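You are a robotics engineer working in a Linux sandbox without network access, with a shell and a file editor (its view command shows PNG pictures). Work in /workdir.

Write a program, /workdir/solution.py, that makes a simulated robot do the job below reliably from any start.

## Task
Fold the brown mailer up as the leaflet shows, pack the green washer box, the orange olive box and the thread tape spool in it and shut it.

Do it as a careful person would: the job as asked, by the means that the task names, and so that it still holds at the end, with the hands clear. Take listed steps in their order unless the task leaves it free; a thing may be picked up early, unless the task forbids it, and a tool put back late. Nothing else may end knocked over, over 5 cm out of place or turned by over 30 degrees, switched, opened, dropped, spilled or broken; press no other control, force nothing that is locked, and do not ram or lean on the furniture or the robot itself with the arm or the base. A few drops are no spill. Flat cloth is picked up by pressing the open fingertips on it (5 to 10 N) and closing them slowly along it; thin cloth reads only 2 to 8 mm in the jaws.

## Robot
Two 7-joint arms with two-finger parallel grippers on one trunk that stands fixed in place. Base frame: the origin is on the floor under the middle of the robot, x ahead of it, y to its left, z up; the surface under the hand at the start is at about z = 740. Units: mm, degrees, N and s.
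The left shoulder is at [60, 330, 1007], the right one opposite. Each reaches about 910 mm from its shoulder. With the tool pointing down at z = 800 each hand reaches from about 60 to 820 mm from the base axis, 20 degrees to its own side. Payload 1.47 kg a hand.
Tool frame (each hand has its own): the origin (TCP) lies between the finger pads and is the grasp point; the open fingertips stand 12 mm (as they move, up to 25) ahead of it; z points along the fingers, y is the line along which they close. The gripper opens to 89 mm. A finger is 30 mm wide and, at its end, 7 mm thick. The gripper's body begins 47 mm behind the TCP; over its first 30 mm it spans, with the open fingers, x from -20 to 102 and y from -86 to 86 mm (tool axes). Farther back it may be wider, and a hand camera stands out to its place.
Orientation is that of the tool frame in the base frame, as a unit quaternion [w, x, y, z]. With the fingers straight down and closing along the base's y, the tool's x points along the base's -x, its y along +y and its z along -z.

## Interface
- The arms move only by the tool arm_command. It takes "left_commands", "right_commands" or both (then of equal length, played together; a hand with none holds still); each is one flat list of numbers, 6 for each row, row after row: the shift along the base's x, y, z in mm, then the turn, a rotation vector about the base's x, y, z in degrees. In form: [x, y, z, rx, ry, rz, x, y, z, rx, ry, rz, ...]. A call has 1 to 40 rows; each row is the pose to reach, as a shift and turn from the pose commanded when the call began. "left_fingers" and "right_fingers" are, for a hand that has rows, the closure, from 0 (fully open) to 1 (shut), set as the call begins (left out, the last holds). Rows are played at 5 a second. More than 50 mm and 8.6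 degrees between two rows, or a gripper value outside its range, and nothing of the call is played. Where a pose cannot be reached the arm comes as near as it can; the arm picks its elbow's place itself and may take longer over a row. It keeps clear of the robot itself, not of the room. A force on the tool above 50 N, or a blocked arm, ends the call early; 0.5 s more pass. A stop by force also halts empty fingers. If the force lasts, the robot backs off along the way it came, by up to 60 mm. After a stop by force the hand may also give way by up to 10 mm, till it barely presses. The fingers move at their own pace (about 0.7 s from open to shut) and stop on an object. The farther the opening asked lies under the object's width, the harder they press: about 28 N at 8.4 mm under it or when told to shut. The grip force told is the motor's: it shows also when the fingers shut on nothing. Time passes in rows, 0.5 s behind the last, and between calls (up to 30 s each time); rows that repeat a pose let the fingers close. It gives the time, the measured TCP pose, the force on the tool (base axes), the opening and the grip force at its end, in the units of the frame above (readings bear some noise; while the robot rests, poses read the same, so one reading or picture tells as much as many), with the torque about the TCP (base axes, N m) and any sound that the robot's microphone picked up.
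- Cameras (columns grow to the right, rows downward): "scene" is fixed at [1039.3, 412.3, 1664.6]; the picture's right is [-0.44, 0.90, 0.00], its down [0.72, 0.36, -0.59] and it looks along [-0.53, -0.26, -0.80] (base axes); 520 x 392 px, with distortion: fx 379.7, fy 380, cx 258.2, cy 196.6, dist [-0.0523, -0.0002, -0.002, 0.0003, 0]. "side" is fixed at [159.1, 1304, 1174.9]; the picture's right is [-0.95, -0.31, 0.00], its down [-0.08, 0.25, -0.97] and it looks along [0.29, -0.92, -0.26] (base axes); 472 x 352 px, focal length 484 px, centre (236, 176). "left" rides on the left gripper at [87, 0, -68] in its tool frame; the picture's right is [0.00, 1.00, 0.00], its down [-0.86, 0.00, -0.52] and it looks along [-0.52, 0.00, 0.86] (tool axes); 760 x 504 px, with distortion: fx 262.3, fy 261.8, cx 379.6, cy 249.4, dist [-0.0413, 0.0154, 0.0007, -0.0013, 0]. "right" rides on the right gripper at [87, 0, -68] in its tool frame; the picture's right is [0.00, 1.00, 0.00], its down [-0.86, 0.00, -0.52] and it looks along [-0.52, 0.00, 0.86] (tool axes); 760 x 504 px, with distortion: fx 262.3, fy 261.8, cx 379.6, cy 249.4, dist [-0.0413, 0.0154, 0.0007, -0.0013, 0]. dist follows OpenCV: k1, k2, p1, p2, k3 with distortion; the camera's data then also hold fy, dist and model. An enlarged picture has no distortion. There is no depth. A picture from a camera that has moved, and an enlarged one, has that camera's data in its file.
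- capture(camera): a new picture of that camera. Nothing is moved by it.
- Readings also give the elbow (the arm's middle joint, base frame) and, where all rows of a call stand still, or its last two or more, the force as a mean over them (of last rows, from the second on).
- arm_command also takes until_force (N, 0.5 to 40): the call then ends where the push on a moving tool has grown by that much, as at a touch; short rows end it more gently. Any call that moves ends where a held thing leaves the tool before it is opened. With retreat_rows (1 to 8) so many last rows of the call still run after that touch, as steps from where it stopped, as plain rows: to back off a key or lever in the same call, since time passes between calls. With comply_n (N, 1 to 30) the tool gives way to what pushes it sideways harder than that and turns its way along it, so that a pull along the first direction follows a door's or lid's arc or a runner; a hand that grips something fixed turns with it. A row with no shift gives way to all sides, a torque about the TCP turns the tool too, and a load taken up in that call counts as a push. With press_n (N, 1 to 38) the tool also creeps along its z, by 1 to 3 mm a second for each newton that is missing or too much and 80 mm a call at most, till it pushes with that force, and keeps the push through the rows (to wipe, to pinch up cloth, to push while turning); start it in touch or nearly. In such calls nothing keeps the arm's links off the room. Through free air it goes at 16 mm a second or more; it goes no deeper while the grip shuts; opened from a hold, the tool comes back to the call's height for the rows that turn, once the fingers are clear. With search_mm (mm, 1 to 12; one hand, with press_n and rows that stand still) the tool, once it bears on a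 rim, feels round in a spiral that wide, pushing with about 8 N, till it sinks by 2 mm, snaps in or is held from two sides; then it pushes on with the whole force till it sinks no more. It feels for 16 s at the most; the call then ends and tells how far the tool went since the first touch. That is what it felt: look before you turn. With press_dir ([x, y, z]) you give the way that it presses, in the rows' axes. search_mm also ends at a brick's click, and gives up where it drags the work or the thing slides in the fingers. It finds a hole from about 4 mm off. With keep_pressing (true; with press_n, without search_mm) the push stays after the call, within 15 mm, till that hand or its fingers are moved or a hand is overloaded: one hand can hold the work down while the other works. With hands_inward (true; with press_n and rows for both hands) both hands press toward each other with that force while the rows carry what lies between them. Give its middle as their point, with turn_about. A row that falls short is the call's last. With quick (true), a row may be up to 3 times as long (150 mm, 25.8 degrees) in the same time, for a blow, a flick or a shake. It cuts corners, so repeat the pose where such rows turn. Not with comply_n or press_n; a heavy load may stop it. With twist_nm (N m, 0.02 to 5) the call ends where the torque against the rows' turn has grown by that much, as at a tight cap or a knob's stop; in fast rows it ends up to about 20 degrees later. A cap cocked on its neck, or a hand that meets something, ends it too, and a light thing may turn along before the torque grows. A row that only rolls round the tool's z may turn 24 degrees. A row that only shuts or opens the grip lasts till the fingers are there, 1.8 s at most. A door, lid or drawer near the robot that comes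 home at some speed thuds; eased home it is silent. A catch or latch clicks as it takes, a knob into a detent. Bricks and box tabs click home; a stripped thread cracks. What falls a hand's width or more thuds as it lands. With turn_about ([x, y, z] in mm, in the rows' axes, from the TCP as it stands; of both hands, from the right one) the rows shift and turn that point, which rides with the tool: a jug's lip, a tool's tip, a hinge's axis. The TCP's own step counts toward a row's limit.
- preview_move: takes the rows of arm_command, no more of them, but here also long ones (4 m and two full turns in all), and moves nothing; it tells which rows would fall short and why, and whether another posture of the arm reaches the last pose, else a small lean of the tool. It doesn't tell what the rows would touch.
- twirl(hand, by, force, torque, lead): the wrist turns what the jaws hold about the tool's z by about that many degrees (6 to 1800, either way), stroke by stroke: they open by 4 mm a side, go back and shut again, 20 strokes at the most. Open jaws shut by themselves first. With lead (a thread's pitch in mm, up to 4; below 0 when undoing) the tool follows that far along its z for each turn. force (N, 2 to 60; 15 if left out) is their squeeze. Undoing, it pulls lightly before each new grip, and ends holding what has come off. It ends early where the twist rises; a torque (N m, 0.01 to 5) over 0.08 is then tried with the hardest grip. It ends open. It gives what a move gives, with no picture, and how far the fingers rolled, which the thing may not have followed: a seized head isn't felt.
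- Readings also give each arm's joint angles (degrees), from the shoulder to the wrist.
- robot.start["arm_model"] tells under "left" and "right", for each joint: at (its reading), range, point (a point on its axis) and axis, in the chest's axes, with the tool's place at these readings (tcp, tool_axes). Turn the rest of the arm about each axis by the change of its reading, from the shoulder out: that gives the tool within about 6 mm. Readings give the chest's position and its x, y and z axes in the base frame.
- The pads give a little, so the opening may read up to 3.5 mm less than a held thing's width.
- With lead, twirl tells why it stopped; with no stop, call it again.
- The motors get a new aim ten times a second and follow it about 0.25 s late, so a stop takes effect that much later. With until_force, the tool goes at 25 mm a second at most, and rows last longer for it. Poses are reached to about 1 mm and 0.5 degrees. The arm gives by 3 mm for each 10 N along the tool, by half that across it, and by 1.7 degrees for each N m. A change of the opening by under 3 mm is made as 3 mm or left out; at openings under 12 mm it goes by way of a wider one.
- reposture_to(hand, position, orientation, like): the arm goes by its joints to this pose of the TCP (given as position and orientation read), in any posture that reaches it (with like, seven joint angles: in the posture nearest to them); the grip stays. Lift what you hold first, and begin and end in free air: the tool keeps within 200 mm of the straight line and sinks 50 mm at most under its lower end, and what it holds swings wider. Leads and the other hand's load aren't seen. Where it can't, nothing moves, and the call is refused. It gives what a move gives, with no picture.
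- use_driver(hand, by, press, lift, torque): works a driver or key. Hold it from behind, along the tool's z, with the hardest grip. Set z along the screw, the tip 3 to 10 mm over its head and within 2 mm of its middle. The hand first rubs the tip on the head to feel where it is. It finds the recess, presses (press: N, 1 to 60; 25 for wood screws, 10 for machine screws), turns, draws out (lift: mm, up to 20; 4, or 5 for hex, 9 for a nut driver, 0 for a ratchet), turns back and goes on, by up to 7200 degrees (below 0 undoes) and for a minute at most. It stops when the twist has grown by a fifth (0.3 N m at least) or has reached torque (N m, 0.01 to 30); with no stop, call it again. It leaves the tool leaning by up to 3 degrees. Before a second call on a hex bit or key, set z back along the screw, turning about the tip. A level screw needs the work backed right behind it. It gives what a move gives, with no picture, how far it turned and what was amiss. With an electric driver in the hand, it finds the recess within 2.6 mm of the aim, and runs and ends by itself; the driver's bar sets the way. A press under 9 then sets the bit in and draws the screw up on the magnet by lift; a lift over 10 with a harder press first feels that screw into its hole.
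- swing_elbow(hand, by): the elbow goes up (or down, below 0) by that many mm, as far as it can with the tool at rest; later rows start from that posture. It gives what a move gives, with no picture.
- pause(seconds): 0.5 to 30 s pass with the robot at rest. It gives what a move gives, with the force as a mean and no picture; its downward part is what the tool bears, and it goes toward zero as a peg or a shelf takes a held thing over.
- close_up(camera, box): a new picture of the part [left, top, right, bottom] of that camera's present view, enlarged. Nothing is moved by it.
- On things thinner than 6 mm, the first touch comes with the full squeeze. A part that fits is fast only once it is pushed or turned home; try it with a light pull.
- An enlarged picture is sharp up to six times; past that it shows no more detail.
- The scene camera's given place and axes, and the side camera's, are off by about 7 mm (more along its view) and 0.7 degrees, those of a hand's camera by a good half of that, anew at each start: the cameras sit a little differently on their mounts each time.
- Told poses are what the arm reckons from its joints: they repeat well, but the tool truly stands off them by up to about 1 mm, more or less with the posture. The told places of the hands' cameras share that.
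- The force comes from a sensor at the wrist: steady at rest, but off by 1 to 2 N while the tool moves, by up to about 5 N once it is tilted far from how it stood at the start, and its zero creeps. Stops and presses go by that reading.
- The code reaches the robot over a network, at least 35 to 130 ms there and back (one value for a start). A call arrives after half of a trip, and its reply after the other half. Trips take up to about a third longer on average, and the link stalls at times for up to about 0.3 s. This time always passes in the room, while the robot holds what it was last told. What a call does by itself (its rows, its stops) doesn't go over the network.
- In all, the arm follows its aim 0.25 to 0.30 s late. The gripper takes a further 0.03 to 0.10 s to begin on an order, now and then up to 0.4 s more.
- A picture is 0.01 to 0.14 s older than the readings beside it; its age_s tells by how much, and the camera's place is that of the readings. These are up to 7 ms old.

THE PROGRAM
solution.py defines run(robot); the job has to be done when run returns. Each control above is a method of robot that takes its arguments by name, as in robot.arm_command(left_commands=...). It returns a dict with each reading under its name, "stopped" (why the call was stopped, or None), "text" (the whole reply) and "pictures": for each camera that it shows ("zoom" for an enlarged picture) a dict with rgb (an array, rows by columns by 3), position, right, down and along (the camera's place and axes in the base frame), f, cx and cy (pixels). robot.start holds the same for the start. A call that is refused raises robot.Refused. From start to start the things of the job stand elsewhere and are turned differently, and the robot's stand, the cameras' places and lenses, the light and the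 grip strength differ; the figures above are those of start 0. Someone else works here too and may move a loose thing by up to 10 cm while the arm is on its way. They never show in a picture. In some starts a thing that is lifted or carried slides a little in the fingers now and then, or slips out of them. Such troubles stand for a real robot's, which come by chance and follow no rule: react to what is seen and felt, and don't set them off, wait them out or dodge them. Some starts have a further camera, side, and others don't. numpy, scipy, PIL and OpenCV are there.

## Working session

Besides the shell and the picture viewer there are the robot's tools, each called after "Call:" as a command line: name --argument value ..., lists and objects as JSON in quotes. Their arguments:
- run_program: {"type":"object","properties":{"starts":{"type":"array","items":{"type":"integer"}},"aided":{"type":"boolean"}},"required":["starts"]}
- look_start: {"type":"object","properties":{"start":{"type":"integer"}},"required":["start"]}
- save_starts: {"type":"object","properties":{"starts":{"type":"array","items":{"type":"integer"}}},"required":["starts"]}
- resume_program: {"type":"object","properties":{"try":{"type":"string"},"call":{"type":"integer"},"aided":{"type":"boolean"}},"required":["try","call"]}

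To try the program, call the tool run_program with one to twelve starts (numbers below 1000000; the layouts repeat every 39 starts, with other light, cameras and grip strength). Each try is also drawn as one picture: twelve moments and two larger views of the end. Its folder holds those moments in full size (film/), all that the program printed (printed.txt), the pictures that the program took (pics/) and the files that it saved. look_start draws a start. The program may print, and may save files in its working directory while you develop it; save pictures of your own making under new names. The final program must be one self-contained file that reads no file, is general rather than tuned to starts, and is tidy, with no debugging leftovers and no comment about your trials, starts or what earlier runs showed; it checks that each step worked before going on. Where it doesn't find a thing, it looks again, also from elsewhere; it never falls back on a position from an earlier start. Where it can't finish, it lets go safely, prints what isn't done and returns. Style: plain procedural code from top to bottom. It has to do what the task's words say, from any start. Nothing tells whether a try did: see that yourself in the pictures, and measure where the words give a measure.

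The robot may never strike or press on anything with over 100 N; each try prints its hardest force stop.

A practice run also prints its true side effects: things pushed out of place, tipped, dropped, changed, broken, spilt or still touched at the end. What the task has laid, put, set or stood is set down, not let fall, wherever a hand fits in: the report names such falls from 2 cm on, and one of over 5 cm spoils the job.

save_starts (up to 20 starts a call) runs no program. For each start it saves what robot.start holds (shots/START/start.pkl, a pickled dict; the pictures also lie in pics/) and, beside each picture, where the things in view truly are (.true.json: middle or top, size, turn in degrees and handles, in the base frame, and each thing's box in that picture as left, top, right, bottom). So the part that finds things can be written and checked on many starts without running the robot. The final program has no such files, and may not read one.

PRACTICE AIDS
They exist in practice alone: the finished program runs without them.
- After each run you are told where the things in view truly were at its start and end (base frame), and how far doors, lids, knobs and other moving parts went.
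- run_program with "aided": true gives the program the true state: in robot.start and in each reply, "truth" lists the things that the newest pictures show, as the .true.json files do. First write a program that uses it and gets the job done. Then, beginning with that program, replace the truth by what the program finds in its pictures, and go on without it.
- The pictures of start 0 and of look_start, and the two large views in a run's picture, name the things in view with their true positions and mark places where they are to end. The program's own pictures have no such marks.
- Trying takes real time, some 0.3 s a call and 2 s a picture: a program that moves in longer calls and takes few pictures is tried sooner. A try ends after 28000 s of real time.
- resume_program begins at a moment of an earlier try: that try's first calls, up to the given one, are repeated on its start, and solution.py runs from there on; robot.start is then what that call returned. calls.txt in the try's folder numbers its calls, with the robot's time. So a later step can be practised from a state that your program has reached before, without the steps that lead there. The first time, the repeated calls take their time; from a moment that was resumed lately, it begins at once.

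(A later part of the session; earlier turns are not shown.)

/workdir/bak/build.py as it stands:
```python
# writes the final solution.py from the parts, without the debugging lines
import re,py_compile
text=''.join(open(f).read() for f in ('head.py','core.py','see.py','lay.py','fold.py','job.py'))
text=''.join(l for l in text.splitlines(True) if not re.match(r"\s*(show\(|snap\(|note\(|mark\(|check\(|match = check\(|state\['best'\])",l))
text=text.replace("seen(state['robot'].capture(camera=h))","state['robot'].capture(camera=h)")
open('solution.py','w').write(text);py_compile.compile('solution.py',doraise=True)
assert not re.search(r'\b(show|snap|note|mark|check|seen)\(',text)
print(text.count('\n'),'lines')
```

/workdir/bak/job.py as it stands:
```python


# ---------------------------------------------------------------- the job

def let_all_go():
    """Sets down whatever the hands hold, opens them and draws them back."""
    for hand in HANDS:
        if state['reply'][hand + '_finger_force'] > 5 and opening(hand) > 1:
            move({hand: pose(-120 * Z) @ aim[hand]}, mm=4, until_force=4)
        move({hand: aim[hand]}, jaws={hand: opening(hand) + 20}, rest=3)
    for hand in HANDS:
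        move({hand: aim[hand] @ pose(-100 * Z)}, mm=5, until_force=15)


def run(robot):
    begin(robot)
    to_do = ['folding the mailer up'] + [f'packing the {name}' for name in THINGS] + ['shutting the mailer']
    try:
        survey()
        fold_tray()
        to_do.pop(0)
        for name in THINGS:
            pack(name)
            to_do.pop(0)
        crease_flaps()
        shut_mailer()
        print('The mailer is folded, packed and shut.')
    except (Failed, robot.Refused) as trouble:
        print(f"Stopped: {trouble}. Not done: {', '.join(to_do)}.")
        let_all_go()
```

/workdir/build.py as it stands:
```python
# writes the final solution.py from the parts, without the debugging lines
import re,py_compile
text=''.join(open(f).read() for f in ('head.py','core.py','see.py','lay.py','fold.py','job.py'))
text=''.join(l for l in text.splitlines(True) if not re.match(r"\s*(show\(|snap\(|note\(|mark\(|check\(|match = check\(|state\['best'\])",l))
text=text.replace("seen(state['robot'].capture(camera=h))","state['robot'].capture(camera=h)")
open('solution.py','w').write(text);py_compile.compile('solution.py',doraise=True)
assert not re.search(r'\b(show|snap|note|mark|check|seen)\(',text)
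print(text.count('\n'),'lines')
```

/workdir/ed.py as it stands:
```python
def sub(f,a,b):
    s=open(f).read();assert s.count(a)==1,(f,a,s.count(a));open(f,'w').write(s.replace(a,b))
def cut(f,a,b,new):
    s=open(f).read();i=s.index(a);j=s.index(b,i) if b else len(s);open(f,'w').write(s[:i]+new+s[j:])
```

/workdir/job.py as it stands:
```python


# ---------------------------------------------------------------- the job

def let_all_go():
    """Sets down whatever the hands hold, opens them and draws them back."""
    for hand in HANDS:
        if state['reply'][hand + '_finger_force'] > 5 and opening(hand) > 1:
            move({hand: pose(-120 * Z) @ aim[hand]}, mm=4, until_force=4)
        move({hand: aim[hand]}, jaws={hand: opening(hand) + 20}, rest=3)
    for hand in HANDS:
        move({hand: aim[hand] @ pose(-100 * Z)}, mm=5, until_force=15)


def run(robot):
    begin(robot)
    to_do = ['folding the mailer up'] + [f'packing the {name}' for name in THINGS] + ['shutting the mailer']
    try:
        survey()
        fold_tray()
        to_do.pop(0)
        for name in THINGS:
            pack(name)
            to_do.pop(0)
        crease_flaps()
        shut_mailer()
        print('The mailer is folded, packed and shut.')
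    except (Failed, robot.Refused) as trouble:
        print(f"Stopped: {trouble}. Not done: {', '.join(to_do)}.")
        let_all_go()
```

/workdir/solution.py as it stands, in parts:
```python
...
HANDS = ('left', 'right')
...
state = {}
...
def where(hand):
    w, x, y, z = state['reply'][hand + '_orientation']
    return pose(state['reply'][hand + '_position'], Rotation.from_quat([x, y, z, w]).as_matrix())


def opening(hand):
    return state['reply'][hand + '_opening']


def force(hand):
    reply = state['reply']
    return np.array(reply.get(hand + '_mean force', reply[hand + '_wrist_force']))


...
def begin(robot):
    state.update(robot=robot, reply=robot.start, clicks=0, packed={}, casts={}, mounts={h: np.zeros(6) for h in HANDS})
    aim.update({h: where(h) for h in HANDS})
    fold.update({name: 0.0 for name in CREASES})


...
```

Call:
resume_program --try "052_start125" --call 82

```text
start 125: the program ran to its end; ended at 163 s after 6 calls; force stops 0; side effects: spares mailer left dust is still touched; picture: runs/054_start125/film.png
truly, at the start (base frame, mm): brown mailer middle [489.0, 69.0, 741.0], turned -85.0 degrees; green washer box middle [615.0, 315.0, 748.0], turned -24.0 degrees; brown mailer inside top [493.0, 69.0, 743.0], turned -85.0 degrees; orange olive box middle [511.0, 406.0, 748.0], turned -56.0 degrees; thread tape spool middle [578.0, -208.0, 748.0], turned -56.0 degrees; brown mailer right wall top middle [504.0, -96.0, 741.0], turned to 0.0 degrees (shut 90.0, open 0.0); brown mailer right front ear middle [410.0, -54.0, 741.0], turned to -0.0 degrees (shut 90.0, open 0.0); brown mailer right outer wall middle [501.0, -58.0, 741.0], turned to -0.0 degrees (shut 90.0, open 0.0); brown mailer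 right inner wall middle [507.0, -133.0, 741.0], turned to 0.0 degrees (shut 90.0, open 0.0); brown mailer right back ear middle [589.0, -37.0, 741.0], turned to 0.0 degrees (shut 90.0, open 0.0); brown mailer front wall middle [398.0, 61.0, 741.0], turned to 0.0 degrees (shut 90.0, open 0.0); brown mailer left front ear middle [389.0, 175.0, 741.0], turned to -0.0 degrees (shut 90.0, open 0.0); brown mailer left wall top middle [474.0, 234.0, 741.0], turned to 0.0 degrees (shut 90.0, open 0.0); brown mailer left inner wall middle [470.0, 271.0, 741.0], turned to 0.0 degrees (shut 90.0, open 0.0); brown mailer left outer wall middle [477.0, 196.0, 741.0], turned to -0.0 degrees (shut 90.0, open 0.0); brown mailer back wall middle [580.0, 77.0, 741.0], turned to -0.0 degrees (shut 90.0, open 0.0)
truly, at the end (base frame, mm): brown mailer middle [351.0, 78.0, 748.0], turned -76.0 degrees; green washer box middle [615.0, 315.0, 748.0], turned -24.0 degrees; brown mailer inside top [355.0, 79.0, 750.0], turned -76.0 degrees; orange olive box middle [511.0, 406.0, 748.0], turned -56.0 degrees; thread tape spool middle [601.0, -298.0, 748.0], turned -56.0 degrees; brown mailer left lid wing middle [392.0, 209.0, 877.0], turned to -1.0 degrees (shut 90.0, open 0.0); brown mailer right front ear middle [307.0, -51.0, 767.0], turned to -1.3 degrees (shut 90.0, open 0.0); brown mailer left back ear middle [380.0, 207.0, 787.0], turned to 0.2 degrees (shut 90.0, open 0.0); brown mailer lid middle [418.0, 105.0, 885.0], turned to 1.5 degrees (shut 90.0, open 0.0); brown mailer tuck flap middle [427.0, 114.0, 970.0], turned to -0.0 degrees (shut 90.0, open 0.0); brown mailer front wall middle [278.0, 60.0, 760.0], turned to 68.6 degrees (shut 90.0, open 0.0); brown mailer back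 wall middle [408.0, 96.0, 797.0], turned to 65.8 degrees (shut 90.0, open 0.0); brown mailer right outer wall middle [383.0, -46.0, 757.0], turned to 0.4 degrees (shut 90.0, open 0.0); brown mailer left outer wall middle [320.0, 202.0, 739.0], turned to 0.0 degrees (shut 90.0, open 0.0); brown mailer right wall top middle [392.0, -82.0, 760.0], turned to -0.1 degrees (shut 90.0, open 0.0); brown mailer left wall top middle [310.0, 238.0, 736.0], turned to 0.0 degrees (shut 90.0, open 0.0)
truly, parts that move: brown mailer right wall top turns from 90 (shut) to 0 (open) degrees: 0 at the start, -0.1 to 0 on the way, -0.1 at the end; brown mailer right front ear turns from 90 (shut) to 0 (open) degrees: -0 at the start, -1.7 to -0 on the way, -1.3 at the end; brown mailer right outer wall turns from 90 (shut) to 0 (open) degrees: -0 at the start, -0.1 to 0.4 on the way, 0.4 at the end; brown mailer right inner wall turns from 90 (shut) to 0 (open) degrees: 0 at the start, 0 to 0 on the way, -0 at the end; brown mailer right back ear turns from 90 (shut) to 0 (open) degrees: 0 at the start, 0 to 0.1 on the way, 0.1 at the end; brown mailer front wall turns from 90 (shut) to 0 (open) degrees: 0 at the start, -0.1 to 136.4 on the way, 68.6 at the end; brown mailer left front ear turns from 90 (shut) to 0 (open) degrees: -0 at the start, -1.7 to -0 on the way, -1.3 at the end; brown mailer left wall top turns from 90 (shut) to 0 (open) degrees: 0 at the start, 0 to 0 on the way, 0 at the end
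left [411. 127. 866.] 3.2 25.0
right [317. -35. 790.] 2.9 25.0
left [393. 217. 900.] 23.1 [-0.2 -0.1  0.3]
right [251. -36. 864.] 22.8 [ 0.   0.1 -0.5]
```

Call:
resume_program --try "052_start125" --call 65

```text
start 125: the program ran to its end; ended at 124 s after 6 calls; force stops 0; side effects: none; picture: runs/055_start125/film.png
truly, at the start (base frame, mm): brown mailer middle [489.0, 69.0, 741.0], turned -85.0 degrees; green washer box middle [615.0, 315.0, 748.0], turned -24.0 degrees; brown mailer inside top [493.0, 69.0, 743.0], turned -85.0 degrees; orange olive box middle [511.0, 406.0, 748.0], turned -56.0 degrees; thread tape spool middle [578.0, -208.0, 748.0], turned -56.0 degrees; brown mailer right wall top middle [504.0, -96.0, 741.0], turned to 0.0 degrees (shut 90.0, open 0.0); brown mailer right front ear middle [410.0, -54.0, 741.0], turned to -0.0 degrees (shut 90.0, open 0.0); brown mailer right outer wall middle [501.0, -58.0, 741.0], turned to -0.0 degrees (shut 90.0, open 0.0); brown mailer right inner wall middle [507.0, -133.0, 741.0], turned to 0.0 degrees (shut 90.0, open 0.0); brown mailer right back ear middle [589.0, -37.0, 741.0], turned to 0.0 degrees (shut 90.0, open 0.0); brown mailer front wall middle [398.0, 61.0, 741.0], turned to 0.0 degrees (shut 90.0, open 0.0); brown mailer left front ear middle [389.0, 175.0, 741.0], turned to -0.0 degrees (shut 90.0, open 0.0); brown mailer left wall top middle [474.0, 234.0, 741.0], turned to 0.0 degrees (shut 90.0, open 0.0); brown mailer left inner wall middle [470.0, 271.0, 741.0], turned to 0.0 degrees (shut 90.0, open 0.0); brown mailer left outer wall middle [477.0, 196.0, 741.0], turned to -0.0 degrees (shut 90.0, open 0.0); brown mailer back wall middle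 [580.0, 77.0, 741.0], turned to -0.0 degrees (shut 90.0, open 0.0)
truly, at the end (base frame, mm): brown mailer middle [523.0, 17.0, 779.0], turned -83.0 degrees; green washer box middle [615.0, 315.0, 748.0], turned -24.0 degrees; brown mailer inside top [527.0, 17.0, 778.0], turned -83.0 degrees; orange olive box middle [511.0, 406.0, 748.0], turned -56.0 degrees; thread tape spool middle [601.0, -298.0, 748.0], turned -56.0 degrees; brown mailer front wall middle [456.0, 8.0, 840.0], turned to 1.3 degrees (shut 90.0, open 0.0); brown mailer back wall middle [599.0, 27.0, 742.0], turned to 40.8 degrees (shut 90.0, open 0.0); brown mailer left outer wall middle [507.0, 144.0, 779.0], turned to 0.6 degrees (shut 90.0, open 0.0); brown mailer left front ear middle [442.0, 123.0, 839.0], turned to 0.0 degrees (shut 90.0, open 0.0); brown mailer left back ear middle [583.0, 141.0, 742.0], turned to 0.3 degrees (shut 90.0, open 0.0); brown mailer left wall top middle [502.0, 182.0, 780.0], turned to 0.0 degrees (shut 90.0, open 0.0); brown mailer lid middle [688.0, 38.0, 742.0], turned to 0.4 degrees (shut 90.0, open 0.0); brown mailer right front ear middle [471.0, -106.0, 839.0], turned to -0.0 degrees (shut 90.0, open 0.0); brown mailer right outer wall middle [539.0, -110.0, 779.0], turned to 0.3 degrees (shut 90.0, open 0.0); brown mailer right back ear middle [612.0, -88.0, 742.0], turned to 0.1 degrees (shut 90.0, open 0.0); brown mailer left lid wing middle [674.0, 145.0, 742.0], turned to 0.3 degrees (shut 90.0, open 0.0)
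truly, parts that move: brown mailer right wall top turns from 90 (shut) to 0 (open) degrees: 0 at the start, 0 to 0 on the way, 0 at the end; brown mailer right front ear turns from 90 (shut) to 0 (open) degrees: -0 at the start, -0.1 to -0 on the way, -0 at the end; brown mailer right outer wall turns from 90 (shut) to 0 (open) degrees: -0 at the start, -0 to 0.3 on the way, 0.3 at the end; brown mailer right inner wall turns from 90 (shut) to 0 (open) degrees: 0 at the start, 0 to 0 on the way, 0 at the end; brown mailer right back ear turns from 90 (shut) to 0 (open) degrees: 0 at the start, 0 to 0.1 on the way, 0.1 at the end; brown mailer front wall turns from 90 (shut) to 0 (open) degrees: 0 at the start, -0.1 to 6.3 on the way, 1.3 at the end; brown mailer left front ear turns from 90 (shut) to 0 (open) degrees: -0 at the start, -0 to -0 on the way, 0 at the end; brown mailer left wall top turns from 90 (shut) to 0 (open) degrees: 0 at the start, 0 to 0 on the way, 0 at the end
left [527.  47. 767.] 61.6 6.4
right [483. -21. 917.] 2.9 25.0
left [560.  50. 861.] 79.6 [ 0.2 -0.7  0.2]
right [ 482.  -21. 1017.] 22.8 [ 0.   0.2 -0.5]
```

```bash
cd /workdir && python3 - <<'EOF'
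from ed import *
sub('job.py','''    """Sets down whatever the hands hold, opens them and draws them back."""''','''    """One hand after the other sets down what it holds, opens and draws back."""''')
sub('job.py','''jaws={hand: opening(hand) + 20}, rest=3)
    for hand in HANDS:
''','''jaws={hand: max(opening(hand) + 10, 70)}, rest=3)
''')
EOF
python3 build.py && cat > t_letgo.py <<'EOF'


def run(robot):
    begin(robot)
    for h in HANDS: print(h, where(h)[:3,3].round(), opening(h), state['reply'][h+'_finger_force'])
    let_all_go()
    for h in HANDS: print(h, where(h)[:3,3].round(), opening(h), force(h))
EOF
cat t_letgo.py >> solution.py
```

```text
1371 lines
```

Call:
resume_program --try "052_start125" --call 82

```text
start 125: the program ran to its end; ended at 164 s after 6 calls; force stops 0; side effects: none; picture: runs/056_start125/film.png
truly, at the start (base frame, mm): brown mailer middle [489.0, 69.0, 741.0], turned -85.0 degrees; green washer box middle [615.0, 315.0, 748.0], turned -24.0 degrees; brown mailer inside top [493.0, 69.0, 743.0], turned -85.0 degrees; orange olive box middle [511.0, 406.0, 748.0], turned -56.0 degrees; thread tape spool middle [578.0, -208.0, 748.0], turned -56.0 degrees; brown mailer right wall top middle [504.0, -96.0, 741.0], turned to 0.0 degrees (shut 90.0, open 0.0); brown mailer right front ear middle [410.0, -54.0, 741.0], turned to -0.0 degrees (shut 90.0, open 0.0); brown mailer right outer wall middle [501.0, -58.0, 741.0], turned to -0.0 degrees (shut 90.0, open 0.0); brown mailer right inner wall middle [507.0, -133.0, 741.0], turned to 0.0 degrees (shut 90.0, open 0.0); brown mailer right back ear middle [589.0, -37.0, 741.0], turned to 0.0 degrees (shut 90.0, open 0.0); brown mailer front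 wall middle [398.0, 61.0, 741.0], turned to 0.0 degrees (shut 90.0, open 0.0); brown mailer left front ear middle [389.0, 175.0, 741.0], turned to -0.0 degrees (shut 90.0, open 0.0); brown mailer left wall top middle [474.0, 234.0, 741.0], turned to 0.0 degrees (shut 90.0, open 0.0); brown mailer left inner wall middle [470.0, 271.0, 741.0], turned to 0.0 degrees (shut 90.0, open 0.0); brown mailer left outer wall middle [477.0, 196.0, 741.0], turned to -0.0 degrees (shut 90.0, open 0.0); brown mailer back wall middle [580.0, 77.0, 741.0], turned to -0.0 degrees (shut 90.0, open 0.0)
truly, at the end (base frame, mm): brown mailer middle [416.0, 1.0, 741.0], turned -90.0 degrees; green washer box middle [615.0, 315.0, 748.0], turned -24.0 degrees; brown mailer inside top [420.0, 1.0, 743.0], turned -90.0 degrees; orange olive box middle [511.0, 406.0, 748.0], turned -56.0 degrees; thread tape spool middle [601.0, -298.0, 748.0], turned -56.0 degrees; brown mailer front wall middle [339.0, 1.0, 769.0], turned to 54.1 degrees (shut 90.0, open 0.0); brown mailer right front ear middle [340.0, -114.0, 768.0], turned to -1.3 degrees (shut 90.0, open 0.0); brown mailer left inner wall middle [415.0, 204.0, 742.0], turned to -0.0 degrees (shut 90.0, open 0.0); brown mailer left wall top middle [415.0, 167.0, 742.0], turned to -0.0 degrees (shut 90.0, open 0.0); brown mailer left front ear middle [339.0, 116.0, 768.0], turned to -1.3 degrees (shut 90.0, open 0.0); brown mailer left outer wall middle [415.0, 129.0, 742.0], turned to 0.5 degrees (shut 90.0, open 0.0); brown mailer left back ear middle [492.0, 116.0, 768.0], turned to 0.2 degrees (shut 90.0, open 0.0); brown mailer left lid wing middle [546.0, 109.0, 841.0], turned to 1.3 degrees (shut 90.0, open 0.0); brown mailer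 right outer wall middle [416.0, -127.0, 742.0], turned to 0.0 degrees (shut 90.0, open 0.0); brown mailer right wall top middle [416.0, -165.0, 742.0], turned to 0.0 degrees (shut 90.0, open 0.0); brown mailer back wall middle [493.0, 1.0, 769.0], turned to 52.8 degrees (shut 90.0, open 0.0)
truly, parts that move: brown mailer right wall top turns from 90 (shut) to 0 (open) degrees: 0 at the start, 0 to 0 on the way, 0 at the end; brown mailer right front ear turns from 90 (shut) to 0 (open) degrees: -0 at the start, -1.3 to -0 on the way, -1.3 at the end; brown mailer right outer wall turns from 90 (shut) to 0 (open) degrees: -0 at the start, -0 to 0.1 on the way, 0 at the end; brown mailer right inner wall turns from 90 (shut) to 0 (open) degrees: 0 at the start, 0 to 0 on the way, 0 at the end; brown mailer right back ear turns from 90 (shut) to 0 (open) degrees: 0 at the start, 0 to 0.1 on the way, 0.1 at the end; brown mailer front wall turns from 90 (shut) to 0 (open) degrees: 0 at the start, 0 to 54.5 on the way, 54.1 at the end; brown mailer left front ear turns from 90 (shut) to 0 (open) degrees: -0 at the start, -1.3 to -0 on the way, -1.3 at the end; brown mailer left wall top turns from 90 (shut) to 0 (open) degrees: 0 at the start, 0 to 0 on the way, -0 at the end
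left [411. 127. 866.] 3.2 25.0
right [317. -35. 790.] 2.9 25.0
left [393. 218. 900.] 69.9 [-0.5 -0.3  0. ]
right [251. -35. 864.] 69.5 [-0.1  0.  -0.7]
```

```bash
cd /workdir && python3 build.py && cp solution.py bak/solution_057.py && cp job.py bak/ && diff bak/solution_050.py solution.py
```

```text
1371 lines
1348c1348
<     """Sets down whatever the hands hold, opens them and draws them back."""
---
>     """One hand after the other sets down what it holds, opens and draws back."""
1352,1353c1352
<         move({hand: aim[hand]}, jaws={hand: opening(hand) + 20}, rest=3)
<     for hand in HANDS:
---
>         move({hand: aim[hand]}, jaws={hand: max(opening(hand) + 10, 70)}, rest=3)
```

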